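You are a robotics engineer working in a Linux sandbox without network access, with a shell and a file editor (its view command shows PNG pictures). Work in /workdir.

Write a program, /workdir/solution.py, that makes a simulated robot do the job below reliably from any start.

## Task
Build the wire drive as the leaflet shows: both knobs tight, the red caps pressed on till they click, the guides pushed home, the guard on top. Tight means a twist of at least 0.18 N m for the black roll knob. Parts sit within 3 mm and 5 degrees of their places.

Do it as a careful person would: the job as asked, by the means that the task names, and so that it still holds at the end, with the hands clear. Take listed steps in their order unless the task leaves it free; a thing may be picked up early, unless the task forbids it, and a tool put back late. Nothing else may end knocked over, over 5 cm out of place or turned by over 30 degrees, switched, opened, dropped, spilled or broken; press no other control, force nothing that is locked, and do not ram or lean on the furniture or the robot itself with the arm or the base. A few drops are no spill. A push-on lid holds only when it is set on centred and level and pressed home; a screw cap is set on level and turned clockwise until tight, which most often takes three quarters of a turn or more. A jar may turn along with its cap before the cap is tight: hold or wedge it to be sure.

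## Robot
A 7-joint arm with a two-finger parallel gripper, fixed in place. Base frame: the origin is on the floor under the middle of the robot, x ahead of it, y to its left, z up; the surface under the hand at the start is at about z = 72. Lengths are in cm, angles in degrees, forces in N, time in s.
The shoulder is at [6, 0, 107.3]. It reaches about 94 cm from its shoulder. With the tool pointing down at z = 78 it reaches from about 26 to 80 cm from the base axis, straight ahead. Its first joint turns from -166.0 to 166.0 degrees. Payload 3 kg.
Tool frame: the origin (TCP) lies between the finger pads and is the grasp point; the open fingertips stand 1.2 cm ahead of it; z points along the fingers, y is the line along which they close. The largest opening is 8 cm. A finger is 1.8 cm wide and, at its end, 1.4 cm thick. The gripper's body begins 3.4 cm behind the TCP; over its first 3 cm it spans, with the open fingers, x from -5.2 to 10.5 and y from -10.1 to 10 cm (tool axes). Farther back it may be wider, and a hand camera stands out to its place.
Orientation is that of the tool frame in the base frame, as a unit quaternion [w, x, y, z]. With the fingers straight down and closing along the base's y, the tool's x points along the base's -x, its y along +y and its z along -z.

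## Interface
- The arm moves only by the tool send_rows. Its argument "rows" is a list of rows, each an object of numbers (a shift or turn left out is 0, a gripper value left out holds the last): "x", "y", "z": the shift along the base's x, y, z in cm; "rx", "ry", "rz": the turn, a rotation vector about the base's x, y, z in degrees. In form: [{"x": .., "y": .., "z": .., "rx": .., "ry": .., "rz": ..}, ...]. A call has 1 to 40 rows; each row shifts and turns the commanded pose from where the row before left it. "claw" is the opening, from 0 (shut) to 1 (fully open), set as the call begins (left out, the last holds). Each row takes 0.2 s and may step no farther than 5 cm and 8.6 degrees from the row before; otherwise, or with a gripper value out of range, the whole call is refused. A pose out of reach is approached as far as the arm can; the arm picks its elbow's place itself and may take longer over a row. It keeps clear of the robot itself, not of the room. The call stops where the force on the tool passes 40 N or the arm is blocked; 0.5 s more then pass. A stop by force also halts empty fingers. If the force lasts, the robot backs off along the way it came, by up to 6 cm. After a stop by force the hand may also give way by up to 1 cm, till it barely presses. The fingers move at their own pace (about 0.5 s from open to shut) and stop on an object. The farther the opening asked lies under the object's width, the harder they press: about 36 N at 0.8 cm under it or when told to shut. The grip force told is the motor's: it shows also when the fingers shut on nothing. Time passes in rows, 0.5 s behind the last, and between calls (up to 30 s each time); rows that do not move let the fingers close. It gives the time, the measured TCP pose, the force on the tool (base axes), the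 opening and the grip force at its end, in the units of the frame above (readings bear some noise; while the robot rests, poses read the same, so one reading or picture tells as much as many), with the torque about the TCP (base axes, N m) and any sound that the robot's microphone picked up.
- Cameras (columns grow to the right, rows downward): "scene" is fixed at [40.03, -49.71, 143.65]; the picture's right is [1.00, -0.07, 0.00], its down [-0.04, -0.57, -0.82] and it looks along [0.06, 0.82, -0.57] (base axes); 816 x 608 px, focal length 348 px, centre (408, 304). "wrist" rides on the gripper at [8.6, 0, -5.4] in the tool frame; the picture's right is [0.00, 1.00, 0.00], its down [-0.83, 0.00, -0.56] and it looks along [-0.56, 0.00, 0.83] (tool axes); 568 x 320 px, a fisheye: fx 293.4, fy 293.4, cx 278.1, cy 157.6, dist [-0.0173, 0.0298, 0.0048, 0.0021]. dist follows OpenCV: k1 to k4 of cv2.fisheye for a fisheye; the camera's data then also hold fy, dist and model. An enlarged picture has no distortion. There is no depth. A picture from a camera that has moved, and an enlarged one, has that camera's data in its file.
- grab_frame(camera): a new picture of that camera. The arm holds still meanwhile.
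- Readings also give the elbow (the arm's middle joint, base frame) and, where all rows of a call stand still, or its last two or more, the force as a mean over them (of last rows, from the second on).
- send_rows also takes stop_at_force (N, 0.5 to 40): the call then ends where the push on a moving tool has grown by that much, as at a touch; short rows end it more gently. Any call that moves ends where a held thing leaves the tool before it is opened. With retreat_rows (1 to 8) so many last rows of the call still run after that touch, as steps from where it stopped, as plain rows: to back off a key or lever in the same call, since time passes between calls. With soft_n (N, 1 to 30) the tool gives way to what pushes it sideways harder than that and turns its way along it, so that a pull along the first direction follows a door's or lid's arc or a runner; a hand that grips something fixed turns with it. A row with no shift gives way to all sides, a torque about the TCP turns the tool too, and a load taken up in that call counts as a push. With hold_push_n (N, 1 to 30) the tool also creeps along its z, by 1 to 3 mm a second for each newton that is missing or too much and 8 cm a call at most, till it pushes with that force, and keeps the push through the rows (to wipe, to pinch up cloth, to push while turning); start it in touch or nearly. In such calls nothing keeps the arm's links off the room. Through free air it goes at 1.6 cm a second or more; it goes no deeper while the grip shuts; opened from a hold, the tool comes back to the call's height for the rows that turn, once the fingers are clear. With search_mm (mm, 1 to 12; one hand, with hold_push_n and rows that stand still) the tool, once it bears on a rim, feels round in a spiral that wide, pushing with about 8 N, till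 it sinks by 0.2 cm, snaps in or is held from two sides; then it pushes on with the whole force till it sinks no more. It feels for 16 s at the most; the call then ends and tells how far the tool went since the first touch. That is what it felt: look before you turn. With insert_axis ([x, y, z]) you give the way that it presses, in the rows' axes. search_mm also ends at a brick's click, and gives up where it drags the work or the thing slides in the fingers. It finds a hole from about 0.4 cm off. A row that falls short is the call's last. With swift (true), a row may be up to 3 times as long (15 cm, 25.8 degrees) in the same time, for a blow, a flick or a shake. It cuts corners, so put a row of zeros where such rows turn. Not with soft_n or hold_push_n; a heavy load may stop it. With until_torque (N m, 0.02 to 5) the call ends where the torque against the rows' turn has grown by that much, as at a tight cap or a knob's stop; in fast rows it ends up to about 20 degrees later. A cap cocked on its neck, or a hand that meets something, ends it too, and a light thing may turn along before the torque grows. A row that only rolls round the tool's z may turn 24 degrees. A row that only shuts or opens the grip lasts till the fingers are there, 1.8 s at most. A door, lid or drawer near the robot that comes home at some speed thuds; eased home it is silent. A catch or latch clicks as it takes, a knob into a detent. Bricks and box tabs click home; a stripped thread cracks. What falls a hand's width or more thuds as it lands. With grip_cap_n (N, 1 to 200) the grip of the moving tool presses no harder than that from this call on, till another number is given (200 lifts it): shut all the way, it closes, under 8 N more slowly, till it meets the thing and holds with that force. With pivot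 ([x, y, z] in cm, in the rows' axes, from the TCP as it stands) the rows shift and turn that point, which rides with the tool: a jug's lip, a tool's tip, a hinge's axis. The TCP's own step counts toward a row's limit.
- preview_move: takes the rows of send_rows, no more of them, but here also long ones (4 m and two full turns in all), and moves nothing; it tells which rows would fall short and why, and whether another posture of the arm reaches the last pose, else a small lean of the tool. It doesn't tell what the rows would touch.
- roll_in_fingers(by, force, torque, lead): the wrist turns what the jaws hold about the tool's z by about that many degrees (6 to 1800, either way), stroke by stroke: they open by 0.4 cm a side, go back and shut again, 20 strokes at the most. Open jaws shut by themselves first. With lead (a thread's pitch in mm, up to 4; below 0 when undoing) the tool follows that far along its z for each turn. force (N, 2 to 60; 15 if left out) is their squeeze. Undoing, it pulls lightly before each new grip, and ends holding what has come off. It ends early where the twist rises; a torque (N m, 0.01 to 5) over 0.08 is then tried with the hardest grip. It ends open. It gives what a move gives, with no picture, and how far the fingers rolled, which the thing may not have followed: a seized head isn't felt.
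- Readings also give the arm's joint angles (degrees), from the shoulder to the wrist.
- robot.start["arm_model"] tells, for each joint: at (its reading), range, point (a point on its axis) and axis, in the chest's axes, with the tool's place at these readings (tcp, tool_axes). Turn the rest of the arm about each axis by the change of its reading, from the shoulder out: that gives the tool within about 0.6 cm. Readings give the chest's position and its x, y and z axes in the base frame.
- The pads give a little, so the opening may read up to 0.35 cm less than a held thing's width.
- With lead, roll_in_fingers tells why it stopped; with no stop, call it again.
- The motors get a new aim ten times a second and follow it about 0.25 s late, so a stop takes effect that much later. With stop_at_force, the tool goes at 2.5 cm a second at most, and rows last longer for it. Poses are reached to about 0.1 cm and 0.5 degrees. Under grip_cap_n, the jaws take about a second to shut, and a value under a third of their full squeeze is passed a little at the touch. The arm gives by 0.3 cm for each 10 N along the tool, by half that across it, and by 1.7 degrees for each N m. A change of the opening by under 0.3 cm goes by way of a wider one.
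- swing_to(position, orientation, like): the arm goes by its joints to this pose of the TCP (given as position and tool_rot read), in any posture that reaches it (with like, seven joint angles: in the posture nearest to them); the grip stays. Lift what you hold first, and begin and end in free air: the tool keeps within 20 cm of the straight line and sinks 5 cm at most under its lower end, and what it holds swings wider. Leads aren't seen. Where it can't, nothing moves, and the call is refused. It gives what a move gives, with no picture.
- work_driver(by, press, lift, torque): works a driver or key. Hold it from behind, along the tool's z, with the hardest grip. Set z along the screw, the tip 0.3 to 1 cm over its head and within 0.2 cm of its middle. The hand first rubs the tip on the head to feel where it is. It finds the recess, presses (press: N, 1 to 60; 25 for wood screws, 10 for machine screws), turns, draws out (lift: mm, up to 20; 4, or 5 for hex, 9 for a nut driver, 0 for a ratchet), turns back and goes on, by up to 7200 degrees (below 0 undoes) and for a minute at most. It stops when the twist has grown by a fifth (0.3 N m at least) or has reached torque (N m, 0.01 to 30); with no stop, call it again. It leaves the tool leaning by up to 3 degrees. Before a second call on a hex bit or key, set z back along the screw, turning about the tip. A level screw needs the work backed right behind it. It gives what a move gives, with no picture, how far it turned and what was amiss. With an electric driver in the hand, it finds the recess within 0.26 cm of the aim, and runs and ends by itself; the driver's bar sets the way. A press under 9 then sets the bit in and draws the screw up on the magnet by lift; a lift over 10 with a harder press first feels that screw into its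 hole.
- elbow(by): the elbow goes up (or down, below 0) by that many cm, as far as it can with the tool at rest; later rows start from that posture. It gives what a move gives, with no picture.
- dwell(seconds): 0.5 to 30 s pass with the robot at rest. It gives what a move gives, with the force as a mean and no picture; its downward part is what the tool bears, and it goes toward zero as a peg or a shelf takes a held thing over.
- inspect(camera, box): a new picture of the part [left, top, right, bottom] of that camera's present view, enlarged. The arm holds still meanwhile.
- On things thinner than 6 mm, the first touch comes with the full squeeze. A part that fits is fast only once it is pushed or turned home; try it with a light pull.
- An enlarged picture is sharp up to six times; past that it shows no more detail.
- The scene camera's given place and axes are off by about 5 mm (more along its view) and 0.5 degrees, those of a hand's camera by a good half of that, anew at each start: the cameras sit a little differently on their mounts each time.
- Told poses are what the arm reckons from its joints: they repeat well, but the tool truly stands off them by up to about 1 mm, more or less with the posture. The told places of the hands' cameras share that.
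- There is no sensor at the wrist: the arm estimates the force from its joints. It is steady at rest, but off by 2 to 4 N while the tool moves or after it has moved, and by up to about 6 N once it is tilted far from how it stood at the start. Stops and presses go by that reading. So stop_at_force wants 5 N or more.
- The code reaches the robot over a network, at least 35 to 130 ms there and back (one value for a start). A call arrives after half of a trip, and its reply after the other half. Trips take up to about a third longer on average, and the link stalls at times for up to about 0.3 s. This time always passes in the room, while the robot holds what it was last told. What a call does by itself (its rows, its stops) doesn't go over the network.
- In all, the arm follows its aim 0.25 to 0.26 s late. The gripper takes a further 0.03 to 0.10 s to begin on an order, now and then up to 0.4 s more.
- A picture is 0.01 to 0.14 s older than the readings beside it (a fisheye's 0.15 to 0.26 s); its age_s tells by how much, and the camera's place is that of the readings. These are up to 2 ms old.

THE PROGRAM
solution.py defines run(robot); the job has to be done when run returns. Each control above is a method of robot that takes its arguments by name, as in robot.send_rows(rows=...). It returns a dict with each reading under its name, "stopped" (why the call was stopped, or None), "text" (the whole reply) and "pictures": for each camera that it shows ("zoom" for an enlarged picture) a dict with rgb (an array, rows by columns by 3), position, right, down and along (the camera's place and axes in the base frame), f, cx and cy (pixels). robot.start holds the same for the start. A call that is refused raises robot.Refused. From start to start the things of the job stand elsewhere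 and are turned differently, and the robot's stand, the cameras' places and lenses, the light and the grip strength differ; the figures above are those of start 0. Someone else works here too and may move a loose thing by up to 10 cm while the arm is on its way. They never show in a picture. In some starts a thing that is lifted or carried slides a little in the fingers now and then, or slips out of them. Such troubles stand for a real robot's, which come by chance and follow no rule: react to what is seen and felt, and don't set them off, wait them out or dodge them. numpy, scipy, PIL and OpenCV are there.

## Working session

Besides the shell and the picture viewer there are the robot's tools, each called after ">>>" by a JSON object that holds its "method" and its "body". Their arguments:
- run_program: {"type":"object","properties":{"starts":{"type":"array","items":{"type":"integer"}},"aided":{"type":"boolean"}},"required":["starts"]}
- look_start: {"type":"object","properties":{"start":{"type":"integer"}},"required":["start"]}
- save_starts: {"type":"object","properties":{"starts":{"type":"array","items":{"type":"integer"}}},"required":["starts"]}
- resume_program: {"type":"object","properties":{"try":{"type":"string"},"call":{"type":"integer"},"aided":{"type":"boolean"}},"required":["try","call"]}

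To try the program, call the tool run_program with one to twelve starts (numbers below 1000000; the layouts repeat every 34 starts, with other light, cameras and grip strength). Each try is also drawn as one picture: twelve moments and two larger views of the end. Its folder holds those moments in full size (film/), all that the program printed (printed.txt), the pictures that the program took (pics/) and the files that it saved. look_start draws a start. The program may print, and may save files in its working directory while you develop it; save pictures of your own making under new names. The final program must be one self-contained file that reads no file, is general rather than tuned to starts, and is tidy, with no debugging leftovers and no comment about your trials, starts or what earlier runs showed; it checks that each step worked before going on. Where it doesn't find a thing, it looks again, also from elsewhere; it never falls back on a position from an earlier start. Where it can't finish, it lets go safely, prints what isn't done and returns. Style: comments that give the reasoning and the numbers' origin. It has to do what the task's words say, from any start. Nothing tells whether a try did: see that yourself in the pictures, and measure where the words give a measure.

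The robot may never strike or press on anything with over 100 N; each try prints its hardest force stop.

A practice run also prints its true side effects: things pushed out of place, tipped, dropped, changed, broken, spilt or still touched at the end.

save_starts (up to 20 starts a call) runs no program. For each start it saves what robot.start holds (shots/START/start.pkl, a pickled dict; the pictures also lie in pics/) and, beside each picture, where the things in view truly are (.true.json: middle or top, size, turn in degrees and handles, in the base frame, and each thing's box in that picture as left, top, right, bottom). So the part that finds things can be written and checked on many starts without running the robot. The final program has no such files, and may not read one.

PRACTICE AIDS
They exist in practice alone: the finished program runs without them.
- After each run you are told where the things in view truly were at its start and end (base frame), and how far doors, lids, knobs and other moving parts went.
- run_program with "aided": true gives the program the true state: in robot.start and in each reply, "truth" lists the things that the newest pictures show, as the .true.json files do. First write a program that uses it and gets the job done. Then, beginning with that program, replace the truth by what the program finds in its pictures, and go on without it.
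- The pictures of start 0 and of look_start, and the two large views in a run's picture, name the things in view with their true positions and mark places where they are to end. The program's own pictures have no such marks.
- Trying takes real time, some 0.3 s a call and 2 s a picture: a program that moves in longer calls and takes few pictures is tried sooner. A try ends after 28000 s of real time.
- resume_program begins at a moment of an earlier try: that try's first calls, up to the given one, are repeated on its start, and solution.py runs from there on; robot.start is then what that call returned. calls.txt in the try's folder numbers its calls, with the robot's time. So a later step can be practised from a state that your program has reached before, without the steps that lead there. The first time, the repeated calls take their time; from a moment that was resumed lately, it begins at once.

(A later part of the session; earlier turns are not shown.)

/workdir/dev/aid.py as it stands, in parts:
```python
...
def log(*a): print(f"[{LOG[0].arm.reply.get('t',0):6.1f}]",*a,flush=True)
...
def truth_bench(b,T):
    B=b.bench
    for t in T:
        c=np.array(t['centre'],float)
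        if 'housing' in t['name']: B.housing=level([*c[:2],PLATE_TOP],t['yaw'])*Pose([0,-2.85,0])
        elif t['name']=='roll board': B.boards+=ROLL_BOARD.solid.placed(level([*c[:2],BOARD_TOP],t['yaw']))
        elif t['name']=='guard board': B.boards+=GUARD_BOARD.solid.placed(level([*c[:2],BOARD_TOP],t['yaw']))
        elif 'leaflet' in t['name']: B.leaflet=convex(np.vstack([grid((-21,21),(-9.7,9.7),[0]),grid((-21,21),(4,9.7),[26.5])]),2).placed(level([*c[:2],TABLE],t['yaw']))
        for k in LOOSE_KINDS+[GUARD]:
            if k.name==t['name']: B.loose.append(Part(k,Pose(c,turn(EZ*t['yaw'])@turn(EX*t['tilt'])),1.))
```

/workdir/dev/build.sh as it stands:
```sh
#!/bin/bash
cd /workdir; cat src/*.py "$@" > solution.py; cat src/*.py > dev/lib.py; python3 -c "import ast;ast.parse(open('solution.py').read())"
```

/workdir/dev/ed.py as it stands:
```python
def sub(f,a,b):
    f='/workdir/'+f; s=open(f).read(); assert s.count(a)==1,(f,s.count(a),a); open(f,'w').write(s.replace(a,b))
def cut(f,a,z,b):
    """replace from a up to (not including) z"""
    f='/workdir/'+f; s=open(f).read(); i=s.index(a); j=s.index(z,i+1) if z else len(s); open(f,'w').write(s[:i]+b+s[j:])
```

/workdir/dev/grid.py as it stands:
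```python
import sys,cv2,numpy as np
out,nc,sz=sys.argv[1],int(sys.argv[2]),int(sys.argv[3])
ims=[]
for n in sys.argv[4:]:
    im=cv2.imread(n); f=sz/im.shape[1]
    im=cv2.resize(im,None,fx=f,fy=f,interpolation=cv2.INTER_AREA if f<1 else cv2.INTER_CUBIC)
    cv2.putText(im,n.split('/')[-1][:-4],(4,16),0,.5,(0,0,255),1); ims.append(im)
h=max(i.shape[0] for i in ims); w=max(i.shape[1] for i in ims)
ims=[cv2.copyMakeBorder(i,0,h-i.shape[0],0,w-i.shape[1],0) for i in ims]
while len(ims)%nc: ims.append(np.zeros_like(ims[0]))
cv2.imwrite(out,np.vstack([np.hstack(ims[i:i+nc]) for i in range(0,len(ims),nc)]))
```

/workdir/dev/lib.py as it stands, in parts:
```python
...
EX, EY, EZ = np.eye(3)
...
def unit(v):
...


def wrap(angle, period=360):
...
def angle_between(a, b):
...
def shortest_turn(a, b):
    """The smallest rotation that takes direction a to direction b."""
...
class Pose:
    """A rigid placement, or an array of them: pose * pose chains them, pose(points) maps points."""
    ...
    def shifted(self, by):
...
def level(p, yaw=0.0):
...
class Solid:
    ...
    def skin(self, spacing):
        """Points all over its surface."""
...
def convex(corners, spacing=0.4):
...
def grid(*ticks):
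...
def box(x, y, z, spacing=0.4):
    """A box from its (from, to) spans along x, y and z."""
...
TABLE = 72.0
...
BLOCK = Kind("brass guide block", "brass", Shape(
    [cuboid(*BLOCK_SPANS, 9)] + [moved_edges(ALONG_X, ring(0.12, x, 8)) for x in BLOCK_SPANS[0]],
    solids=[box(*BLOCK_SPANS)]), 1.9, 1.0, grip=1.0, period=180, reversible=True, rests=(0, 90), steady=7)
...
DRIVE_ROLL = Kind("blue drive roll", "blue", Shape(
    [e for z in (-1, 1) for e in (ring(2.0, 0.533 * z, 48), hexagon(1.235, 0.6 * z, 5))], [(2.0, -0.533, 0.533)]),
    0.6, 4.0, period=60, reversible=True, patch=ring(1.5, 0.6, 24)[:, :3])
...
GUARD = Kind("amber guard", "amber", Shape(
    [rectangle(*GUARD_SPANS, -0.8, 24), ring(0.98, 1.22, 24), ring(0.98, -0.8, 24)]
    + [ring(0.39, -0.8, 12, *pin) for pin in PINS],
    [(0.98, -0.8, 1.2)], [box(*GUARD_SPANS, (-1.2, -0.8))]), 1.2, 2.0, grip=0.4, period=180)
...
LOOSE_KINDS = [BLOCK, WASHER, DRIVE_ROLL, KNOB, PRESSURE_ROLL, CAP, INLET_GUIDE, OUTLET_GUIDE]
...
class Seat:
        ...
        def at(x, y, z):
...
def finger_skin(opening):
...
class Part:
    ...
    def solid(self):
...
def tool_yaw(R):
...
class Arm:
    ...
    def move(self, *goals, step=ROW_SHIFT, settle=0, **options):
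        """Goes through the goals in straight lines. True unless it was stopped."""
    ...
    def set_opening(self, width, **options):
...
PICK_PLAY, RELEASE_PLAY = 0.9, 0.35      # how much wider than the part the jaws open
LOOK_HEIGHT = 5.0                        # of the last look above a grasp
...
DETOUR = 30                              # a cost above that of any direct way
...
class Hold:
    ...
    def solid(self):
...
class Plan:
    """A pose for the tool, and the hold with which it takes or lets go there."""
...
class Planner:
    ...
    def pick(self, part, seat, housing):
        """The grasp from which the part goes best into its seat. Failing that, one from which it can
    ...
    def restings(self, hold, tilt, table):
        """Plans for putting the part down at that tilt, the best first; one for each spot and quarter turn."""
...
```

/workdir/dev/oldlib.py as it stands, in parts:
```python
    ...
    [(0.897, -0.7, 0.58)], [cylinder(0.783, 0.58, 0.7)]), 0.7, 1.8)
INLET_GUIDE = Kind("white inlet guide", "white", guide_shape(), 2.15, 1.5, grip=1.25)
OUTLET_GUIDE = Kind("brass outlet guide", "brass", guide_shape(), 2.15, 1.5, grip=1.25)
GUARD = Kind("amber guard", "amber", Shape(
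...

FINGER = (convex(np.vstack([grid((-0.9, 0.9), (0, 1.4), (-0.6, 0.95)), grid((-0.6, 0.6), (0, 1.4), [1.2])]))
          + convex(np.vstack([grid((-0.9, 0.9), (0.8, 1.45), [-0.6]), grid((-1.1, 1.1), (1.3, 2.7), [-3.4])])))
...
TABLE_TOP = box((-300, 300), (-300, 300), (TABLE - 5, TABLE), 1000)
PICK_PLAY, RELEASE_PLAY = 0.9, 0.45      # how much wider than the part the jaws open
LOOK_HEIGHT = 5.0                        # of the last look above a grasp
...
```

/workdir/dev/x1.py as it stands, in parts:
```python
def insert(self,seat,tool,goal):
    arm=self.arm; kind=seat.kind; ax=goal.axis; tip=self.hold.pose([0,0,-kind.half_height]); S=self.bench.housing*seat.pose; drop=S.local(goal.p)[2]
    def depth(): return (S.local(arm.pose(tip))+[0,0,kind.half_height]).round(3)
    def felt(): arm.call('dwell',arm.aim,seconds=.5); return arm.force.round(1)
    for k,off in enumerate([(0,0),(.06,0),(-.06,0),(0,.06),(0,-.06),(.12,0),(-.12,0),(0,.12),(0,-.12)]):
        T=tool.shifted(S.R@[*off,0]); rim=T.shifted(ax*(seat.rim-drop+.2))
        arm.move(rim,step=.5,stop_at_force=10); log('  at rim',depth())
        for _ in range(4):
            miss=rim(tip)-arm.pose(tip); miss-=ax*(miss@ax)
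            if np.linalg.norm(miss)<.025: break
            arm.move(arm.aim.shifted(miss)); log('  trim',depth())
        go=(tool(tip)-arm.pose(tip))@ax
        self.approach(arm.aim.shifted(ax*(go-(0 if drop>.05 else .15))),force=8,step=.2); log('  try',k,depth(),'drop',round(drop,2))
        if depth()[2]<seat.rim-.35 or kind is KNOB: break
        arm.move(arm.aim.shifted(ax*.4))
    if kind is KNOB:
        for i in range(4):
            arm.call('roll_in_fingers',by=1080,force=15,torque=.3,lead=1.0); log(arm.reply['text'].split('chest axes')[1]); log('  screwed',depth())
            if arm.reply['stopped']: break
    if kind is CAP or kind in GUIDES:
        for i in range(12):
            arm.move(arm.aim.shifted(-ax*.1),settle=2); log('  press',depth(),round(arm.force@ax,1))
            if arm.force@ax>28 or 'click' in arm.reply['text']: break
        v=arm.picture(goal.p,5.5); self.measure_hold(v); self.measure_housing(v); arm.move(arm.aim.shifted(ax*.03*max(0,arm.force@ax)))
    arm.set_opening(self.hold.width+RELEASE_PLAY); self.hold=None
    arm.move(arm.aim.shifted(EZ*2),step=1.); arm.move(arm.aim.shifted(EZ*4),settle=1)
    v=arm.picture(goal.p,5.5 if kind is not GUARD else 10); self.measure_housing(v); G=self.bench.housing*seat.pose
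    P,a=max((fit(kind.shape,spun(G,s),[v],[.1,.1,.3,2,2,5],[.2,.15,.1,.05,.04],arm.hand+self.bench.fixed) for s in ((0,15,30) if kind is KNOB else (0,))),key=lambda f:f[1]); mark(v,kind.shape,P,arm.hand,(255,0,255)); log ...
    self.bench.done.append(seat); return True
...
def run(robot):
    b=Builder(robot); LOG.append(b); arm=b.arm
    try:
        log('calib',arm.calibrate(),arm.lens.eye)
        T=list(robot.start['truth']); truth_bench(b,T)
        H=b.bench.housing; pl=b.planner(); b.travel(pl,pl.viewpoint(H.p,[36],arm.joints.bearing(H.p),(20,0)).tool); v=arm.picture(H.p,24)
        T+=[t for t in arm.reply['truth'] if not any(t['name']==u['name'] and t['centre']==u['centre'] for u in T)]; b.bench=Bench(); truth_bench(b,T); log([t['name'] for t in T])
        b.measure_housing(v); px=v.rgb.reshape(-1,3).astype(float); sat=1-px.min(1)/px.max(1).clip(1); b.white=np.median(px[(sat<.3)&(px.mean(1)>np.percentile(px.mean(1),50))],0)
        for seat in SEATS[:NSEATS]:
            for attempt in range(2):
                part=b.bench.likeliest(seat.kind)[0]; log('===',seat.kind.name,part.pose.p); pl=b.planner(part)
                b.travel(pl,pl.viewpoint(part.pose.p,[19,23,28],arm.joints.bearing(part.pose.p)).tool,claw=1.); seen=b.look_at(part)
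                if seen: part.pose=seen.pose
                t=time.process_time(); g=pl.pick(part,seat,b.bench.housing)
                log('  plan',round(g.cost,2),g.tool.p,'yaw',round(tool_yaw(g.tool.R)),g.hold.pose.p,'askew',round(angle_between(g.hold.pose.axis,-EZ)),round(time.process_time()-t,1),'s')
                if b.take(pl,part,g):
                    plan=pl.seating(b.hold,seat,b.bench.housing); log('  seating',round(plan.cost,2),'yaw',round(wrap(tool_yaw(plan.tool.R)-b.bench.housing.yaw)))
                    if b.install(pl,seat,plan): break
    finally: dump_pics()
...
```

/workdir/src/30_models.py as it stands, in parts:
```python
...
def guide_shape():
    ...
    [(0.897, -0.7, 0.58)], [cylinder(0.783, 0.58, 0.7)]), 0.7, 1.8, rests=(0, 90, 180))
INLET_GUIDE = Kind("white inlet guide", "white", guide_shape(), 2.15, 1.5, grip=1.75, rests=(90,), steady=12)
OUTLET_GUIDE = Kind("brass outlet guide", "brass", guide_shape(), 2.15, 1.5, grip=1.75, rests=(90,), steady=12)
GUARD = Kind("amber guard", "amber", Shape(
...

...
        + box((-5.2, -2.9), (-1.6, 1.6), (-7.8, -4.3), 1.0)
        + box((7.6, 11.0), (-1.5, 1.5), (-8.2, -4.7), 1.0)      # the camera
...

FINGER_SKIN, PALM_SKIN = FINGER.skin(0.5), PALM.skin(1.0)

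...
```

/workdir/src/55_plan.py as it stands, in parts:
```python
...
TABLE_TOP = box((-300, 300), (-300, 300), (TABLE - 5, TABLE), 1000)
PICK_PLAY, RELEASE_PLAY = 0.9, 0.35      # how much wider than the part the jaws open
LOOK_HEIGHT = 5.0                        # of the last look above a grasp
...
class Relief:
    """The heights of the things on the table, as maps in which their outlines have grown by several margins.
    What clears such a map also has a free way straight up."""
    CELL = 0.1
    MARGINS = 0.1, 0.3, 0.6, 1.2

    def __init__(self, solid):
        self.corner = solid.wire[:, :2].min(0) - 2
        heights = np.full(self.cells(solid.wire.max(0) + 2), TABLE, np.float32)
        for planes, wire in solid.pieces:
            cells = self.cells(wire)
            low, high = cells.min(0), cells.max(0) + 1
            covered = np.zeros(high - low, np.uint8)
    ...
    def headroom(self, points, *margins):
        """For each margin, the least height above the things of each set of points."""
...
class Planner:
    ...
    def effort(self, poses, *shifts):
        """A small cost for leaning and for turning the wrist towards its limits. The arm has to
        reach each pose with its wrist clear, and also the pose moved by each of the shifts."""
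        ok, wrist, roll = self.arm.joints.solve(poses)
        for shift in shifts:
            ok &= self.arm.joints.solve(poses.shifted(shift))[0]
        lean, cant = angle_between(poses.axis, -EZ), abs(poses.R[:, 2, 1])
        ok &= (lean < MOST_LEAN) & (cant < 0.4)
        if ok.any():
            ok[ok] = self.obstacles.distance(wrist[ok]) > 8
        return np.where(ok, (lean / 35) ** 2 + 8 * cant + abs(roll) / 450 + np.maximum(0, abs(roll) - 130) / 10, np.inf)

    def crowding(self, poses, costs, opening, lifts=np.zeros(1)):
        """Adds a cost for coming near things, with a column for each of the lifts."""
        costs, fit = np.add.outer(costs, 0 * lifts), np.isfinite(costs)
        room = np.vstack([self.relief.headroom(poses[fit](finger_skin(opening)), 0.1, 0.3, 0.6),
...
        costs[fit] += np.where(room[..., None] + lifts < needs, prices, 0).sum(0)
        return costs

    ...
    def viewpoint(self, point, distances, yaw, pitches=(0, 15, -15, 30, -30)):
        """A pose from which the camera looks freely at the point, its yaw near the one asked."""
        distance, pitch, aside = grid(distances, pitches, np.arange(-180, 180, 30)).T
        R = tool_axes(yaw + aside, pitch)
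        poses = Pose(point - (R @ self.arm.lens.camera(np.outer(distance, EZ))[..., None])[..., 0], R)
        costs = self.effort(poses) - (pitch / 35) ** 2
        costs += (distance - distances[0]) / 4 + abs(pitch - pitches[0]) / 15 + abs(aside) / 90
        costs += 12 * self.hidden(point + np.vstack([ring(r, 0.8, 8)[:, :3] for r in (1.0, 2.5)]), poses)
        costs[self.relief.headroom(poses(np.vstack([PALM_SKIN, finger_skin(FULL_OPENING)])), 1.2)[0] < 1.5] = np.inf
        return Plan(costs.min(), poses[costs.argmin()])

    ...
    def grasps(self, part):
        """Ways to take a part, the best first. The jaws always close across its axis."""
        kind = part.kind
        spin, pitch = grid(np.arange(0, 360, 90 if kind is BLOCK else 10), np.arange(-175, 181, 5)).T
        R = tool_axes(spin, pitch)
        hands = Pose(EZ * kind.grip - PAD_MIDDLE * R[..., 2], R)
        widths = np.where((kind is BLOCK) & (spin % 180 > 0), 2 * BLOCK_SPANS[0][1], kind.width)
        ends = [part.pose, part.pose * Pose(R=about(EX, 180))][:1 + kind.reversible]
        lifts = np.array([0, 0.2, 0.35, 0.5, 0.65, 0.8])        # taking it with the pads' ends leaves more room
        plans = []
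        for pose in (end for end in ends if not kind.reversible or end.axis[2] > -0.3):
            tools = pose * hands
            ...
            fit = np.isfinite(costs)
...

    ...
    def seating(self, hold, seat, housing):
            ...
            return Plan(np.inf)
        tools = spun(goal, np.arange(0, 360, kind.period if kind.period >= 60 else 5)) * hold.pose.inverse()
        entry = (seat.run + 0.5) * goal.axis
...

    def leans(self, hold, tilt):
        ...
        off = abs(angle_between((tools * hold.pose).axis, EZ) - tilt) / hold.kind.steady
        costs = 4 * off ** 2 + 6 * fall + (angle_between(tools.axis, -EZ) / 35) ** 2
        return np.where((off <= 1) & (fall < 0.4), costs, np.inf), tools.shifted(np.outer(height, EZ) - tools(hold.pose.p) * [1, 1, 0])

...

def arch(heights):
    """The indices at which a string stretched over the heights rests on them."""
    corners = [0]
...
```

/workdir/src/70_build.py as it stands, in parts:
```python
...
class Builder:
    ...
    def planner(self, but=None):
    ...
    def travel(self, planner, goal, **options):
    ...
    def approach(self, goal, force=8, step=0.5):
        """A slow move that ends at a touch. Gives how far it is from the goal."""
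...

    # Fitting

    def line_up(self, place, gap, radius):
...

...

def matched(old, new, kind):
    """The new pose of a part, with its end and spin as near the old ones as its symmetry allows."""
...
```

```bash
cd /workdir && grep -E "probe|housing #" $(ls -d runs/* | tail -1)/printed.txt | cut -c1-150
```

```text
[   2.0]   housing #1 a=0.83 [53.004 39.987 78.156] [ -0.2   0.1 -41.8]
probe 0 -6.0 pin in tool [-0.1  -5.98 -3.4 ] F [-1.9 -0.  -1.7] True
probe 1.5 -6.0 pin in tool [ 1.49 -5.99 -3.39] F [-0.9  1.6 -2.3] True
probe 2.0 -6.0 pin in tool [ 2.08 -5.92 -3.69] F [-0.9  0.4  0.1] True
probe 2.4 -6.0 pin in tool [ 2.36 -5.99 -4.55] F [-2.   2.1 -0.3] True
probe 2.8 -6.0 pin in tool [ 2.88 -5.92 -7.04] F [-1.3  1.8 -1.4] False
probe 3.2 -6.0 pin in tool [ 3.21 -6.06 -7.16] F [-1.   0.7 -1.9] False
probe 3.5 -6.0 pin in tool [ 3.51 -6.03 -7.16] F [-0.3  1.  -2. ] False
probe -2.0 -6.0 pin in tool [-1.97 -6.01 -4.14] F [-0.9  3.1 -2. ] True
probe -2.6 -6.0 pin in tool [-2.6  -5.97 -7.04] F [ 0.4  1.4 -2.2] False
probe -3.2 -6.0 pin in tool [-3.19 -6.1  -7.17] F [-1.2  1.8 -0.2] False
probe 2.0 -9.0 pin in tool [ 1.96 -9.02 -3.58] F [-1.9  2.9 -1.8] True
probe 2.6 -9.0 pin in tool [ 2.74 -8.99 -6.42] F [-1.8  0.8 -0.7] True
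probe 0 -9.7 pin in tool [-0.11 -9.8  -3.75] F [-1.4  1.4  0.5] True
probe 0 -10.3 pin in tool [ -0.05 -10.36  -4.97] F [ 0.2  2.2 -1.8] True
[ 116.3]   housing #2 a=0.77 [53.063 39.91  78.083] [ -0.4   0.1 -41.8]
probe 0 -1.3 pin in tool [-0.01 -1.3   1.35] F [-1.2  1.2 -3.7] True
[ 122.4]   housing #3 a=0.80 [53.071 39.961 78.114] [ -0.4   0.2 -41.8]
probe 0 -1.55 pin in tool [ 0.01 -1.66  1.06] F [-0.8  2.3 -1.2] True
[ 130.7]   housing #4 a=0.80 [53.123 39.983 78.196] [ -0.3   0.1 -41.8]
probe 0 -1.8 pin in tool [ 0.04 -1.8   0.21] F [-1.9  3.6 -1.3] True
[ 140.2]   housing #5 a=0.81 [53.104 40.012 78.204] [ -0.3   0.1 -41.8]
probe 0 -2.1 pin in tool [ 0.01 -2.16 -1.52] F [-1.8  0.8 -1.5] True
[ 152.0]   housing #6 a=0.81 [53.083 39.996 78.147] [ -0.3   0.1 -41.8]
probe 0 -2.5 pin in tool [ 0.02 -2.55 -2.15] F [-0.2  1.1 -0.3] True
[ 164.7]   housing #7 a=0.82 [53.104 39.979 78.175] [ -0.3   0.1 -41.8]
probe 0 -2.9 pin in tool [-0.04 -2.96 -3.1 ] F [-2.4  3.3 -0.6] True
[ 178.8]   housing #8 a=0.83 [53.12  40.013 78.202] [ -0.3   0.1 -41.8]
probe 1.0 -0.8 pin in tool [ 1.01 -0.9   1.22] F [-2.1  0.7 -2.6] True
[ 187.0]   housing #9 a=0.80 [53.148 40.023 78.175] [ -0.3   0.1 -41.8]
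probe 1.2 -0.8 pin in tool [ 1.21 -0.81  0.25] F [-0.5  2.7 -2. ] True
[ 194.8]   housing #10 a=0.81 [53.123 40.022 78.188] [ -0.4   0.1 -41.7]
probe 1.3 -1.6 pin in tool [ 1.32 -1.61  0.24] F [-2.4  0.7 -1.8] True
[ 201.9]   housing #11 a=0.80 [53.105 40.017 78.157] [ -0.4   0.  -41.7]
```

```bash
cd /workdir
cd dev && python3 - <<'E'
from ed import *
M='src/30_models.py'
cut(M,'FINGER = (convex','        + box((-5.2','''# Their outlines were felt by touching a pin.
FINGER = (box((-0.9, 0.9), (0, 1.4), (-0.6, 1.2))
          + convex(np.vstack([grid((-0.9, 0.9), (0.8, 1.45), [-0.5]), grid((-1.0, 1.0), (1.1, 2.35), [-2.1]),
                              grid((-1.1, 1.1), (1.3, 2.9), [-3.4])])))
PALM = (convex(np.vstack([grid((-1.75, 1.75), (-9.6, 9.6), [-3.4]), grid((-2.05, 2.05), (-10.2, 10.2), [-4.6]),
                          grid((-2.5, 2.5), (-10.2, 10.2), [-6.4]), grid((-3.1, 3.1), (-10.2, 10.2), [-10.6])]), 0.6)
''')
sub(M,'PALM.skin(1.2)','PALM.skin(1.0)')
sub(M,'"white", guide_shape(), 2.15, 1.5, grip=1.25','"white", guide_shape(), 2.15, 1.5, grip=1.75')
sub(M,'"brass", guide_shape(), 2.15, 1.5, grip=1.25','"brass", guide_shape(), 2.15, 1.5, grip=1.75')
P='src/55_plan.py'
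sub(P,'PICK_PLAY, RELEASE_PLAY = 0.9, 0.45 ','PICK_PLAY, RELEASE_PLAY = 0.9, 0.35 ')
sub(P,'''self.relief.headroom(poses[fit](PALM_SKIN), 0.6, 1.2)])
        needs, prices = np.array([[0.12, 0.1, 0.1, 0.2, 0.8], [np.inf, 2.5, 0.6, np.inf, 1.5]])[..., None, None]''',
'''self.relief.headroom(poses[fit](PALM_SKIN), 0.3, 0.6, 1.2)])
        needs, prices = np.array([[0.12, 0.1, 0.1, 0.2, 0.3, 0.8], [np.inf, 2.5, 0.4, np.inf, 1.0, 0.4]])[..., None, None]''')
E
cd .. && dev/build.sh dev/aid.py dev/x1.py; python3 dev/t7.py 1 3 4 7 8 12; python3 dev/t6.py 30
```

```text
brass thrust washer [-3.4  -2.03  0.2 ]
yaw          0    10    20    30    40    50    60    70    80    90   100   110   120   130   140   150   160   170
fing 0.1  -1.0  -1.0  -1.0  -0.6  -2.8  -2.8  -2.8  -2.8  -2.8  -2.8  -3.4  -3.4  -3.4  -3.4  -3.4  -1.1  -1.0  -1.0
fing 0.3  -1.0  -1.0  -1.0  -2.8  -2.8  -2.8  -2.8  -2.8  -2.8  -2.8  -3.4  -3.4  -3.4  -3.4  -3.4  -3.4  -1.0  -1.0
palm 0.3   1.6  -1.0  -1.0  -1.0  -1.0  -1.0   1.5  -0.2  -0.1  -2.0  -2.0  -2.0  -2.0  -2.0  -2.0  -2.0  -0.1   0.3
palm 0.6   1.5  -1.0  -1.0  -1.0  -1.0  -1.0   1.1  -1.0  -1.5  -2.0  -2.0  -2.0  -2.0  -2.0  -2.0  -2.0  -1.0  -0.1
blue drive roll [-3.4  -2.03  1.  ]
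yaw          0    10    20    30    40    50    60    70    80    90   100   110   120   130   140   150   160   170
fing 0.1  -2.2  -2.2  -1.5  -2.0  -2.0  -2.0  -2.0  -2.0  -2.0  -2.0  -2.8  -4.8  -3.1  -3.5  -2.8  -2.6  -1.5  -2.2
fing 0.3  -2.2  -2.2  -2.2  -2.0  -2.0  -2.0  -2.0  -2.0  -2.0  -2.0  -4.8  -4.8  -4.8  -4.8  -4.8  -2.6  -2.2  -2.2
palm 0.3   2.4  -0.2  -0.2  -0.2  -0.2  -0.2   2.3   0.6   0.7  -1.2  -1.2  -1.2  -1.2  -1.2  -1.2  -1.2   0.7   1.1
palm 0.6   2.3  -0.2  -0.2  -0.2  -0.2  -0.2   1.9  -0.2  -0.7  -1.2  -1.2  -1.2  -1.2  -1.2  -1.2  -1.2  -0.2   0.7
blue drive roll [ 3.4  -2.03  1.  ]
yaw          0    10    20    30    40    50    60    70    80    90   100   110   120   130   140   150   160   170
fing 0.1  -2.2  -2.2  -1.5  -2.6  -2.8  -3.1  -3.0  -4.8  -2.8  -2.0  -2.0  -2.0  -2.0  -2.0  -2.0  -2.0  -1.5  -2.2
fing 0.3  -2.2  -2.2  -2.2  -2.6  -4.8  -4.8  -4.8  -4.8  -4.8  -2.0  -2.0  -2.0  -2.0  -2.0  -2.0  -2.0  -2.2  -2.2
palm 0.3   0.7   0.1   0.1  -0.2  -0.2  -0.2  -0.2  -0.2  -0.2  -0.2   0.4  -0.0   2.3  -0.8  -1.2  -1.2  -1.2  -0.2
palm 0.6   0.1   0.1  -0.2  -0.2  -0.2  -0.2  -0.2  -0.2  -0.2  -0.4  -0.3  -0.4   1.9  -1.2  -1.2  -1.2  -1.2  -0.8
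black pressure roll [-3.4   2.03  1.  ]
yaw          0    10    20    30    40    50    60    70    80    90   100   110   120   130   140   150   160   170
fing 0.1  -4.2  -4.2  -4.2  -4.2  -2.8  -3.1  -3.0  -4.8  -2.8  -2.0  -2.0  -2.0  -2.0  -2.0  -2.0  -4.2  -4.2  -4.2
fing 0.3  -4.2  -4.2  -4.2  -4.2  -4.8  -4.8  -4.8  -4.8  -4.8  -2.0  -2.0  -2.0  -2.0  -2.0  -2.0  -4.2  -4.2  -4.2
palm 0.3   0.4   0.4   0.4  -0.2  -0.2  -0.2  -0.2  -0.2  -0.2  -0.2   0.4  -0.0   0.7  -0.8  -1.2  -1.2  -1.2  -0.2
palm 0.6   0.4   0.4  -0.2  -0.2  -0.2  -0.2  -0.2  -0.2  -0.2  -0.4  -0.3  -0.4   0.4  -1.2  -1.2  -1.2  -1.2  -0.8
black pressure roll [3.4  2.03 1.  ]
yaw          0    10    20    30    40    50    60    70    80    90   100   110   120   130   140   150   160   170
fing 0.1  -4.2  -4.2  -4.2  -4.2  -2.0  -2.0  -2.0  -2.0  -2.0  -2.0  -2.8  -4.8  -3.1  -3.5  -2.8  -4.2  -4.2  -4.2
fing 0.3  -4.2  -4.2  -4.2  -4.2  -2.0  -2.0  -2.0  -2.0  -2.0  -2.0  -4.8  -4.8  -4.8  -4.8  -4.8  -4.2  -4.2  -4.2
palm 0.3   0.1  -0.3  -0.3  -0.3  -0.3  -0.3   0.7   0.6   0.7  -1.2  -1.2  -1.2  -1.2  -1.2  -1.2  -1.2   0.4   0.4
palm 0.6  -0.3  -0.3  -0.3  -0.3  -0.3  -0.3  -0.3  -0.2  -0.7  -1.2  -1.2  -1.2  -1.2  -1.2  -1.2  -1.2  -0.2   0.4
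brass outlet guide [7.25 0.   1.  ]
yaw 0 [-50 -40 -30 -20 -10   0  10  20  30  40  50]
[[-1.43 -1.39 -1.33 -1.66 -1.1   0.18  0.27  0.29  0.29  0.26  0.34]
 [-2.03 -2.28 -2.35 -2.06 -1.87 -0.63  0.22  0.23  0.2   0.08  0.06]]
[[-8.55 -6.56 -4.49 -2.37 -1.51 -1.22  0.03  3.99  5.24  7.03  6.22]
 [-8.55 -6.56 -4.49 -2.37 -1.58 -1.22 -0.97  3.99  4.81  6.48  6.22]]
yaw 180 [-50 -40 -30 -20 -10   0  10  20  30  40  50]
[[ 0.34  0.26  0.29  0.29  0.27  0.18 -1.1  -1.66 -1.33 -1.39 -1.43]
 [ 0.06  0.08  0.2   0.23  0.22 -0.63 -1.87 -2.06 -2.35 -2.28 -2.03]]
[[ 2.04  4.02  5.11  4.49  0.03 -1.22 -1.51 -1.6  -1.93 -3.14 -4.36]
 [ 2.04  4.02  5.11  4.23 -0.97 -1.22 -1.58 -1.9  -1.95 -3.14 -4.36]]
brass guide block        0.1 hold [0.   0.   1.38] askew 0 seat 0.1 yaw -180 drop 0.0 0.0 0.0 0.0
brass thrust washer      2.7 hold [-0.09  0.    0.87] askew 10 seat 2.0 yaw -15 drop 0.6 0.0 0.6 0.0
brass thrust washer      2.5 hold [-0.09  0.    0.87] askew 10 seat 1.8 yaw -170 drop 0.6 0.0 0.5 0.0
blue drive roll         31.0 hold [0.   0.   0.73] askew 0 0.0 0.4 0.0
blue drive roll          5.0 hold [0.   0.   1.03] askew 0 seat 3.9 yaw -150 drop 0.42 0.0 0.4 0.0
black roll knob         30.9 hold [0.18 0.   1.06] askew 15 0.0 0.0 0.0
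black roll knob          0.0 hold [0.   0.   1.08] askew 0 seat 0.0 yaw 125 drop 0.0 0.0 0.1 0.0
black pressure roll      4.3 hold [0.   0.   0.73] askew 0 seat 4.0 yaw 85 drop 0.3 0.0 0.2 0.0
black pressure roll      6.4 hold [0.17 0.   1.01] askew 15 seat 5.0 yaw 95 drop 0.75 0.0 0.2 0.0
red axle cap             1.0 hold [0.   0.   0.73] askew 0 seat 0.5 yaw 80 drop 0.0 0.0 0.1 0.0
red axle cap             0.7 hold [-0.02  0.    0.58] askew 5 seat 0.6 yaw 35 drop 0.0 0.0 0.3 0.0
white inlet guide        2.4 hold [1.47 0.   1.45] askew 70 seat 1.2 yaw -180 drop 0.0 0.0 0.1 0.0
brass outlet guide       1.6 hold [1.64 0.   1.03] askew 75 seat 1.2 yaw 0 drop 0.0 0.0 0.3 0.0
amber guard              0.0 hold [0.   0.   0.78] askew 0 seat 0.0 yaw 110 drop 0.0 0.0 0.1 0.0
```

```bash
cd /workdir/dev && python3 - <<'E'
from ed import *
P='src/55_plan.py'
sub(P,'MARGINS = 0.1, 0.3, 0.6, 1.2','MARGINS = 0.1, 0.2, 0.3, 0.6, 1.2')
sub(P,'finger_skin(opening)), 0.1, 0.3, 0.6),','finger_skin(opening)), 0.1, 0.2, 0.3, 0.6),')
sub(P,'''        needs, prices = np.array([[0.12, 0.1, 0.1, 0.2, 0.3, 0.8], [np.inf, 2.5, 0.4, np.inf, 1.0, 0.4]])[..., None, None]''',
'''        needs = np.array([0.12, 0.1, 0.1, 0.1, 0.2, 0.3, 0.8])[:, None, None]
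        prices = np.array([np.inf, 2.0, 1.0, 0.3, np.inf, 0.8, 0.3])[:, None, None]''')
sub(P,'90 if kind is BLOCK else 10)','{BLOCK: 90, DRIVE_ROLL: 5}.get(kind, 10))')
sub(P,'kind.period if kind.period >= 60 else 5)) * hold','kind.period if kind.period >= 60 else 2.5)) * hold')
sub(P,"(lean / 35) ** 2 + 8 * cant + abs(roll) / 450 + np.maximum(0, abs(roll) - 130) / 10, np.inf)","lean_cost(lean) + 8 * cant + abs(roll) / 450 + np.maximum(0, abs(roll) - 130) / 10, np.inf)")
sub(P,"costs = self.effort(poses) - (pitch / 35) ** 2","costs = self.effort(poses) - lean_cost(abs(pitch))")
sub(P,"6 * fall + (angle_between(tools.axis, -EZ) / 35) ** 2","6 * fall + lean_cost(angle_between(tools.axis, -EZ))")
sub(P,"def arch(heights):","def lean_cost(angle):\n    return angle / 50 + (angle / 45) ** 2\n\n\ndef arch(heights):")
E
cd .. && dev/build.sh dev/aid.py dev/x1.py; python3 dev/t6.py 30
```

```text
brass guide block        0.1 hold [0.   0.   1.38] askew 0 seat 0.1 yaw -180 drop 0.0 0.0 0.0 0.0
brass thrust washer      2.7 hold [0.   0.   1.03] askew 0 seat 1.6 yaw 0 drop 0.5 0.0 0.8 0.0
brass thrust washer      2.5 hold [0.   0.   1.03] askew 0 seat 1.4 yaw -180 drop 0.5 0.0 0.8 0.0
blue drive roll          2.8 hold [0.   0.   0.88] askew 0 seat 2.0 yaw 25 drop 0.08 0.0 0.8 0.0
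blue drive roll          2.6 hold [0.   0.   0.88] askew 0 seat 1.9 yaw -155 drop 0.08 0.0 0.8 0.0
black roll knob         31.3 hold [0.18 0.   1.06] askew 15 0.0 0.1 0.0
black roll knob          0.0 hold [0.   0.   1.08] askew 0 seat 0.0 yaw 125 drop 0.0 0.0 0.1 0.0
black pressure roll      4.6 hold [0.   0.   0.73] askew 0 seat 4.3 yaw 85 drop 0.3 0.0 0.4 0.0
black pressure roll      6.9 hold [0.09 0.   0.87] askew 10 seat 5.7 yaw 95 drop 0.9 0.0 0.2 0.0
red axle cap             0.9 hold [0.   0.   0.73] askew 0 seat 0.4 yaw 80 drop 0.0 0.0 0.1 0.0
red axle cap             0.7 hold [0.   0.   0.58] askew 0 seat 0.6 yaw 125 drop 0.0 0.0 0.2 0.0
white inlet guide        2.8 hold [1.47 0.   1.45] askew 70 seat 1.2 yaw -180 drop 0.0 0.0 0.2 0.0
brass outlet guide       1.8 hold [1.64 0.   1.03] askew 75 seat 1.2 yaw 0 drop 0.0 0.0 0.4 0.0
amber guard              0.0 hold [0.   0.   0.78] askew 0 seat 0.0 yaw 110 drop 0.0 0.0 0.1 0.0
```

```bash
cd /workdir/dev && python3 - <<'E'
from ed import *
B='src/70_build.py'
sub(B,'''    # Fitting
''','''    def put_down(self, planner, seat):
        """Sets the held part down where, and the way up, it can best be taken anew."""
        arm, hold, best = self.arm, self.hold, Plan(np.inf)
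        for rank, tilt in enumerate(hold.kind.rests):
            for plan in planner.restings(hold, tilt, self.bench.table)[:16]:
                if best.cost > DETOUR * rank + 10:
                    next_time = planner.pick(settled(plan, tilt), seat, self.bench.housing)
                    best = min(best, Plan(plan.cost + next_time.cost, plan.tool, hold))
            if best:
                break
        else:
            return False
        above = best.tool.shifted(EZ * LOOK_HEIGHT)
        self.travel(planner, above)
        arm.move(best.tool.shifted(EZ * 1.5))
        self.approach(best.tool, step=0.3)
        arm.set_opening(hold.width + RELEASE_PLAY)
        arm.set_opening(hold.width + 2 * PICK_PLAY)
        self.hold = None
        self.bench.loose.append(settled(best, tilt))
        arm.move(above, step=2)
        return True

    # Fitting
''')
sub(B,'''def matched(''','''def settled(plan, tilt):
    """The part as it will lie once it is let go."""
    kind, pose = plan.hold.kind, plan.part
    axis = {0: EZ, 90: unit(pose.axis * [1, 1, 0]), 180: -EZ}[tilt]
    rest = Pose(pose.p, shortest_turn(pose.axis, axis) @ pose.R)
    was, now = (at(kind.shape.solid.wire)[:, 2].min() for at in (pose, rest))
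    return Part(kind, rest.shifted(EZ * (was - now - 0.1)))


def matched(''')
sub('dev/aid.py',"        for k in LOOSE_KINDS+[GUARD]:","        if t['name']=='amber guard': B.table=level([*c[:2],TABLE],round(t['yaw']/45)*45)*Pose([-22,-7,0])\n        for k in LOOSE_KINDS+[GUARD]:")
sub('dev/x1.py',"range(2):\n                part","range(4):\n                part")
sub('dev/x1.py',"""log('  seating',round(plan.cost,2),'yaw',round(wrap(tool_yaw(plan.tool.R)-b.bench.housing.yaw)))
""","""
                    if not plan: log('  put down',b.put_down(pl,seat),b.bench.loose[-1].pose.p); continue
                    log('  seating',round(plan.cost,2),'yaw',round(wrap(tool_yaw(plan.tool.R)-b.bench.housing.yaw)))
""")
E
cd .. && dev/build.sh dev/aid.py dev/x1.py
```

```text
(no output)
```

>>> {"method": "run_program", "body": {"starts": [30], "aided": true}}

```text
start 30: the program ran to its end; ended at 732 s after 614 calls; force stops 0; side effects: none; picture: runs/012_start30/film.png
truly, at the start (base frame, cm): wire drive housing middle [55.0, 42.3, 78.1], turned -42.0 degrees; brass thrust washer middle [26.7, 51.8, 74.2], turned -45.0 degrees; blue drive roll middle [19.9, 50.1, 72.6], turned -134.0 degrees; black pressure roll middle [57.8, 8.7, 72.6], turned -141.0 degrees; brass thrust washer middle [32.7, 45.8, 74.2], turned -45.0 degrees; blue drive roll middle [44.8, 23.8, 72.6], turned -7.0 degrees; black pressure roll middle [42.9, 34.6, 72.6], turned 160.0 degrees; white inlet guide middle [41.2, 65.7, 73.9], turned 45.0 degrees; brass outlet guide middle [63.8, 20.8, 73.9], turned -136.0 degrees; brass guide block middle [26.7, 44.3, 73.9], turned -63.0 degrees; amber guard middle [71.8, 28.3, 75.2], turned -46.0 degrees; black roll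 knob middle [42.6, 73.7, 73.4], turned -176.0 degrees; red axle cap middle [69.7, 44.7, 72.7], turned 69.0 degrees; black roll knob middle [40.7, 28.1, 73.4], turned 3.0 degrees; red axle cap middle [60.1, 25.6, 73.9], turned -129.0 degrees; roll board middle [36.8, 55.9, 73.3], turned -45.0 degrees
truly, at the end (base frame, cm): wire drive housing middle [54.1, 41.8, 78.1], turned -37.0 degrees; blue drive roll middle [48.5, 39.8, 79.2], turned 23.0 degrees; black pressure roll middle [52.4, 44.1, 80.0], turned -161.0 degrees; blue drive roll middle [53.9, 35.8, 79.2], turned 83.0 degrees; black pressure roll middle [58.4, 40.5, 80.1], turned 91.0 degrees; white inlet guide middle [47.6, 45.2, 78.9], turned -132.0 degrees; brass outlet guide middle [58.7, 34.6, 79.1], turned 81.0 degrees; brass guide block middle [52.3, 39.5, 79.1], turned -37.0 degrees; amber guard middle [53.1, 40.1, 84.7], turned -43.0 degrees; black roll knob middle [54.1, 38.7, 80.3], turned 72.0 degrees; black roll knob middle [48.4, 39.8, 81.6], turned 14.0 degrees; red axle cap middle [56.8, 39.1, 80.9], turned 154.0 degrees; guard board middle [66.7, 23.4, 73.1], turned -46.0 degrees; roll board middle [36.8, 55.9, 73.3], turned -45.0 degrees; wire drive leaflet middle [73.0, 63.3, 85.3], turned -39.0 degrees
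ld #86 a=0.93 open 1.36 [-1.39  -0.004  1.351] axis [ 0.967  0.003 -0.254] spin -0.8
[ 684.9]   housing #86 a=0.35 [53.083 40.064 78.139] [ -0.2  -0.1 -42.2]
[ 686.1]   at rim [-0.033 -0.004  1.934]
[ 686.9]   trim [-0.033 -0.011  1.927]
[ 687.7]   trim [-0.003 -0.003  1.92 ]
[ 689.6]    send_rows n=11 {'stop_at_force': 8} -> [60.52 32.99 80.05] err [ 0.982 -1.126 -0.014] F [-4.5  2.1  1.7] M [-0.43, 0.04, 0.13] op 1.36 | ['stopped in row 7: the force on the tool changed by as much as was asked; the commanded pose now lies on the ro']
[ 689.6]   try 0 [ 0.025 -0.184  1.319] drop 0.0
[ 690.8]   press [ 0.035 -0.179  1.343] -3.7
[ 692.0]   press [ 0.045 -0.173  1.339] -1.6
[ 693.2]   press [ 0.042 -0.177  1.312] 0.8
[ 694.4]   press [ 0.042 -0.175  1.269] 1.1
[ 695.6]   press [ 0.032 -0.178  1.191] 1.8
[ 696.8]   press [ 0.012 -0.167  1.107] 3.2
[ 698.0]   press [ 0.021 -0.178  1.036] 3.5
[ 699.1]   press [ 0.051 -0.184  0.872] 4.6
[ 700.3]   press [ 0.031 -0.194  0.794] 4.2
[ 701.5]   press [ 0.031 -0.191  0.724] 4.2
[ 702.7]   press [ 0.01  -0.213  0.595] 4.5
[ 703.9]   press [ 0.03  -0.217  0.531] 4.6
[ 703.9]   hold #87 a=0.97 open 1.36 [-1.427  0.009  1.37 ] axis [ 0.968 -0.005 -0.251] spin -0.8
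[ 703.9]   housing #87 a=0.38 [53.083 40.064 78.139] [ -0.2  -0.1 -42.2]
[ 708.6]   housing #88 a=0.32 [53.083 40.064 78.139] [ -0.2  -0.1 -42.2]
[ 708.6]   seated 0.18 [-0.028 -0.016 -0.005] [-0.2  0.   0. ]
[ 708.6] === amber guard [71.8 28.3 75.2]
[ 712.7]   plan 0.06 [71.8  28.3  75.98] yaw 64 [0.   0.   0.78] askew 0 0.2 s
[ 720.8]   hold #89 a=0.65 open 2.11 [0.039 0.002 0.857] axis [ 0.016 -0.028 -0.999] spin -72.2
[ 720.8]   seating 0.33 yaw 108
[ 723.1]   hold #90 a=0.56 open 2.11 [-0.082  0.008  0.931] axis [ 0.014 -0.019 -1.   ] spin -71.4
[ 723.1]   housing #90 a=0.35 [53.083 40.064 78.139] [ -0.2  -0.1 -42.2]
[ 725.7]   hold #91 a=0.68 open 2.11 [0.054 0.004 0.854] axis [ 0.007 -0.002 -1.   ] spin -69.3
[ 725.7]   housing #91 a=0.00 [53.083 40.064 78.139] [ -0.2  -0.1 -42.2]
[ 726.8]   at rim [0.016 0.001 1.178]
[ 729.0]    send_rows n=7 {'stop_at_force': 8} -> [53.   40.22 85.44] err [-0.108  0.082  0.38 ] F [-0.7  1.6  1.5] M [-0.24, 0.0, -0.03] op 2.11 | ['stopped in row 7: the force on the tool changed by as much as was asked; the commanded pose now lies on the ro']
[ 729.0]   try 0 [-0.116  0.001  0.248] drop 0.0
[ 732.3]   housing #92 a=0.26 [53.083 40.064 78.139] [ -0.2  -0.1 -42.2]
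[ 732.3]   seated 0.27 [ 0.077  0.063 -0.016] [0.1 0.4 0.4]
```

```bash
cd /workdir && R=runs/012_start30; grep -vE "found #|at rim|trim|press \[" $R/printed.txt | cut -c1-200 | sed 's/stopped in row/SR/; s/the force on the tool changed by.*/touch/' | awk '/===/{n++} n<=8' | grep -v "hold #" | head -110
```

```text
[   0.0] calib 0.9223581056305566 [ 8.492  0.029 -5.09 ]
[   2.2] ['wire drive housing', 'brass thrust washer', 'blue drive roll', 'black pressure roll', 'brass thrust washer', 'blue drive roll', 'black pressure roll', 'white inlet guide', 'brass outlet gui
[   2.2]   housing #1 a=0.72 [53.083 40.064 78.228] [ -0.1   0.  -41.8]
[   2.2] === brass guide block [26.7 44.3 73.9]
[   4.9]   plan 0.23 [26.762 44.46  75.054] yaw -244 [0.   0.   1.38] askew 0 0.0 s
[  13.6]   seating 0.17 yaw -180
[  16.8]   housing #5 a=0.80 [53.121 40.084 78.184] [ -0.1  -0.2 -42. ]
[  19.1]   housing #6 a=0.62 [53.114 40.089 78.206] [ -0.2  -0.1 -41.9]
[  24.5]   try 0 [-0.088 -0.023 -0.047] drop -0.0
[  27.5]   housing #7 a=0.74 [53.13  40.084 78.214] [ -0.2  -0.2 -42. ]
[  27.5]   seated 0.86 [ 0.023 -0.015 -0.068] [ 0.2 -1.2  0. ]
[  27.5] === brass thrust washer [26.7 51.8 74.2]
[  30.6]   plan 2.87 [26.73  51.745 75.293] yaw 80 [-0.026  0.001  1.029] askew 0 1.1 s
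[  39.6]   seating 1.88 yaw 163
[  42.1]   housing #11 a=0.85 [53.124 40.042 78.195] [ -0.3  -0.1 -42.1]
[  44.5]   housing #12 a=0.80 [53.133 40.074 78.207] [ -0.2  -0.2 -42. ]
[  48.6]   try 0 [-0.042  0.01   0.464] drop 0.5
[  51.6]   housing #13 a=0.79 [53.155 40.11  78.274] [ -0.2  -0.1 -41.9]
[  51.6]   seated 0.9 [ 0.029 -0.015  0.023] [-0.5 -1.6  0. ]
[  51.6] === brass thrust washer [32.7 45.8 74.2]
[  54.6]   plan 2.65 [32.704 45.8   75.258] yaw 70 [-0.026  0.001  1.029] askew 0 1.0 s
[  63.8]   seating 1.46 yaw 180
[  67.0]   housing #17 a=0.84 [53.143 40.133 78.173] [ -0.1  -0.1 -42.1]
[  69.3]   housing #18 a=0.77 [53.128 40.088 78.182] [ -0.1  -0.1 -42. ]
[  75.9]   try 0 [-0.036 -0.044  0.418] drop 0.4
[  78.8]   housing #19 a=0.75 [53.192 40.072 78.246] [ -0.1  -0.1 -42.1]
[  78.8]   seated 0.9 [ 0.032 -0.046  0.031] [ 0.1 -1.6 -0. ]
[  78.8] === blue drive roll [19.9 50.1 72.6]
[  82.3]   plan 2.8 [19.997 50.102 73.438] yaw -169 [-0.   -0.    0.88] askew 0 0.7 s
[  93.2]   seating 4.02 yaw 25
[  99.8]   housing #23 a=0.85 [53.132 40.095 78.205] [ -0.    0.2 -42. ]
[ 102.1]   housing #24 a=0.80 [53.146 40.051 78.214] [ -0.1   0.1 -42. ]
[ 108.7]   try 0 [ 0.001 -0.02   0.133] drop 0.08
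[ 111.6]   housing #25 a=0.77 [53.161 40.096 78.219] [  0.    0.2 -41.9]
[ 111.6]   seated 0.76 [-0.012  0.012 -0.041] [0.4 0.2 0.3]
[ 111.6] === blue drive roll [44.8 23.8 72.6]
[ 113.9]   plan 2.58 [44.87  23.789 73.431] yaw 77 [-0.    0.    0.88] askew 0 0.7 s
[ 123.4]   seating 1.97 yaw -155
[ 126.6]   housing #29 a=0.84 [53.094 40.141 78.18 ] [ -0.  -0. -42.]
[ 128.8]   housing #30 a=0.79 [53.143 40.075 78.145] [ -0.1  -0.1 -42. ]
[ 135.3]   try 0 [-0.011  0.034  0.09 ] drop 0.08
[ 138.8]   housing #31 a=0.70 [53.156 40.075 78.198] [ -0.   -0.1 -41.9]
[ 138.8]   seated 0.83 [-0.003  0.001  0.001] [ 0.1 -0.3  0. ]
[ 138.8] === black roll knob [42.6 73.7 73.4]
[ 142.6]   plan 31.31 [42.576 73.585 74.403] yaw -255 [ 0.181 -0.     1.056] askew 15 0.1 s
[ 160.2]   put down True [32.202 51.635 74.565]
[ 160.2] === black roll knob [40.7 28.1 73.4]
[ 162.5]   plan 0.08 [40.738 28.136 74.429] yaw 83 [0.   0.   1.08] askew 0 0.1 s
[ 171.2]   seating 0.11 yaw 160
[ 173.2]   housing #38 a=0.82 [53.152 40.038 78.207] [ -0.1  -0.1 -42.1]
[ 175.6]   housing #39 a=0.72 [53.083 40.064 78.139] [ -0.2  -0.1 -42.2]
[ 178.4]    send_rows n=7 {'stop_at_force': 8} -> [49.27 40.82 82.74] err [0.022 0.081 0.728] F [-0.7  2.2  3.2] M [-0.21, -0.05, 0.07] op 2.47 | ['SR 6: touch
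[ 178.4]   try 0 [-0.03   0.069  0.6  ] drop 0.0
[ 243.3]    roll_in_fingers n=0 {'by': 1080, 'force': 15, 'torque': 0.3, 'lead': 1.0} -> [49.22 40.81 85.46] err None F [-0.2  2.1  1.3] M [-0.2, -0.02, -0.11] op 7.97 | ['stopped: the force on the to
[ 243.3] : [[1.0, 0.0, 0.0], [0.0, 1.0, 0.0], [0.0, 0.0, 1.0]]
stopped: touch
fingers rolled: 750.0
strokes: 5
[ 243.3]   screwed [-0.037  0.072  3.321]
[ 246.3]   housing #40 a=0.12 [53.083 40.064 78.139] [ -0.2  -0.1 -42.2]
[ 246.3]   seated 0.17 [-0.074 -0.048  0.058] [-0.1 -0.6 30.1]
[ 246.3] === black roll knob [32.202 51.635 74.565]
[ 248.3]   plan 0.03 [32.233 51.598 75.624] yaw -256 [0.   0.   1.08] askew 0 0.2 s
[ 256.7]   seating 0.06 yaw 125
[ 259.5]   housing #44 a=0.26 [53.083 40.064 78.139] [ -0.2  -0.1 -42.2]
[ 261.9]   housing #45 a=0.19 [53.083 40.064 78.139] [ -0.2  -0.1 -42.2]
[ 264.5]    send_rows n=7 {'stop_at_force': 8} -> [54.22 36.16 83.27] err [0.037 0.003 1.141] F [-1.   1.6  0.8] M [-0.18, -0.07, -0.07] op 2.48 | ['SR 5: touch
[ 264.5]   try 0 [0.021 0.028 1.009] drop 0.0
[ 285.9]    roll_in_fingers n=0 {'by': 1080, 'force': 15, 'torque': 0.3, 'lead': 1.0} -> [54.14 36.14 82.99] err None F [0.4 2.9 0.7] M [-0.24, 0.11, -0.09] op 0.0 | ['fingers rolled: 180.0', 'stopped
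[ 285.9] : [[1.0, 0.0, 0.0], [0.0, 1.0, 0.0], [0.0, 0.0, 1.0]]
fingers rolled: 180.0
strokes: 2
stopped: the grip shut on nothing
[ 285.9]   screwed [-0.021 -0.046  0.728]
[ 288.8]   housing #46 a=0.16 [53.083 40.064 78.139] [ -0.2  -0.1 -42.2]
[ 288.8]   seated 0.3 [ 0.017  0.003 -0.032] [-0.3  0.1 30.7]
```

```bash
cd /workdir && R=runs/012_start30; grep -E "roll_in" $R/printed.txt | cut -c1-700; grep -n "roll_in" $R/calls.txt | cut -c1-300; grep "hold #3[6-9]" $R/printed.txt; python3 dev/grid.py v/g.jpg 3 520 $R/m038.jpg $R/m039.jpg $R/m040.jpg $R/m044.jpg $R/m046.jpg $R/m092.jpg
```

```text
[ 243.3]    roll_in_fingers n=0 {'by': 1080, 'force': 15, 'torque': 0.3, 'lead': 1.0} -> [49.22 40.81 85.46] err None F [-0.2  2.1  1.3] M [-0.2, -0.02, -0.11] op 7.97 | ['stopped: the force on the tool changed by as much as was asked; the commanded pose is now the measured one', 'fingers rolled: 750.0']
[ 285.9]    roll_in_fingers n=0 {'by': 1080, 'force': 15, 'torque': 0.3, 'lead': 1.0} -> [54.14 36.14 82.99] err None F [0.4 2.9 0.7] M [-0.24, 0.11, -0.09] op 0.0 | ['fingers rolled: 180.0', 'stopped: the grip shut on nothing']
158:158 243.3 s roll_in_fingers
180:180 285.9 s roll_in_fingers
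[ 171.2]   hold #37 a=0.74 open 2.47 [-0.097  0.001  0.993] axis [-0.019 -0.001 -1.   ] spin -99.7
[ 173.2]   hold #38 a=0.82 open 2.47 [-0.066 -0.003  0.968] axis [-0.011 -0.006 -1.   ] spin -99.7
[ 175.6]   hold #39 a=0.83 open 2.47 [-0.107  0.     1.006] axis [-0.015 -0.013 -1.   ] spin -99.7
```

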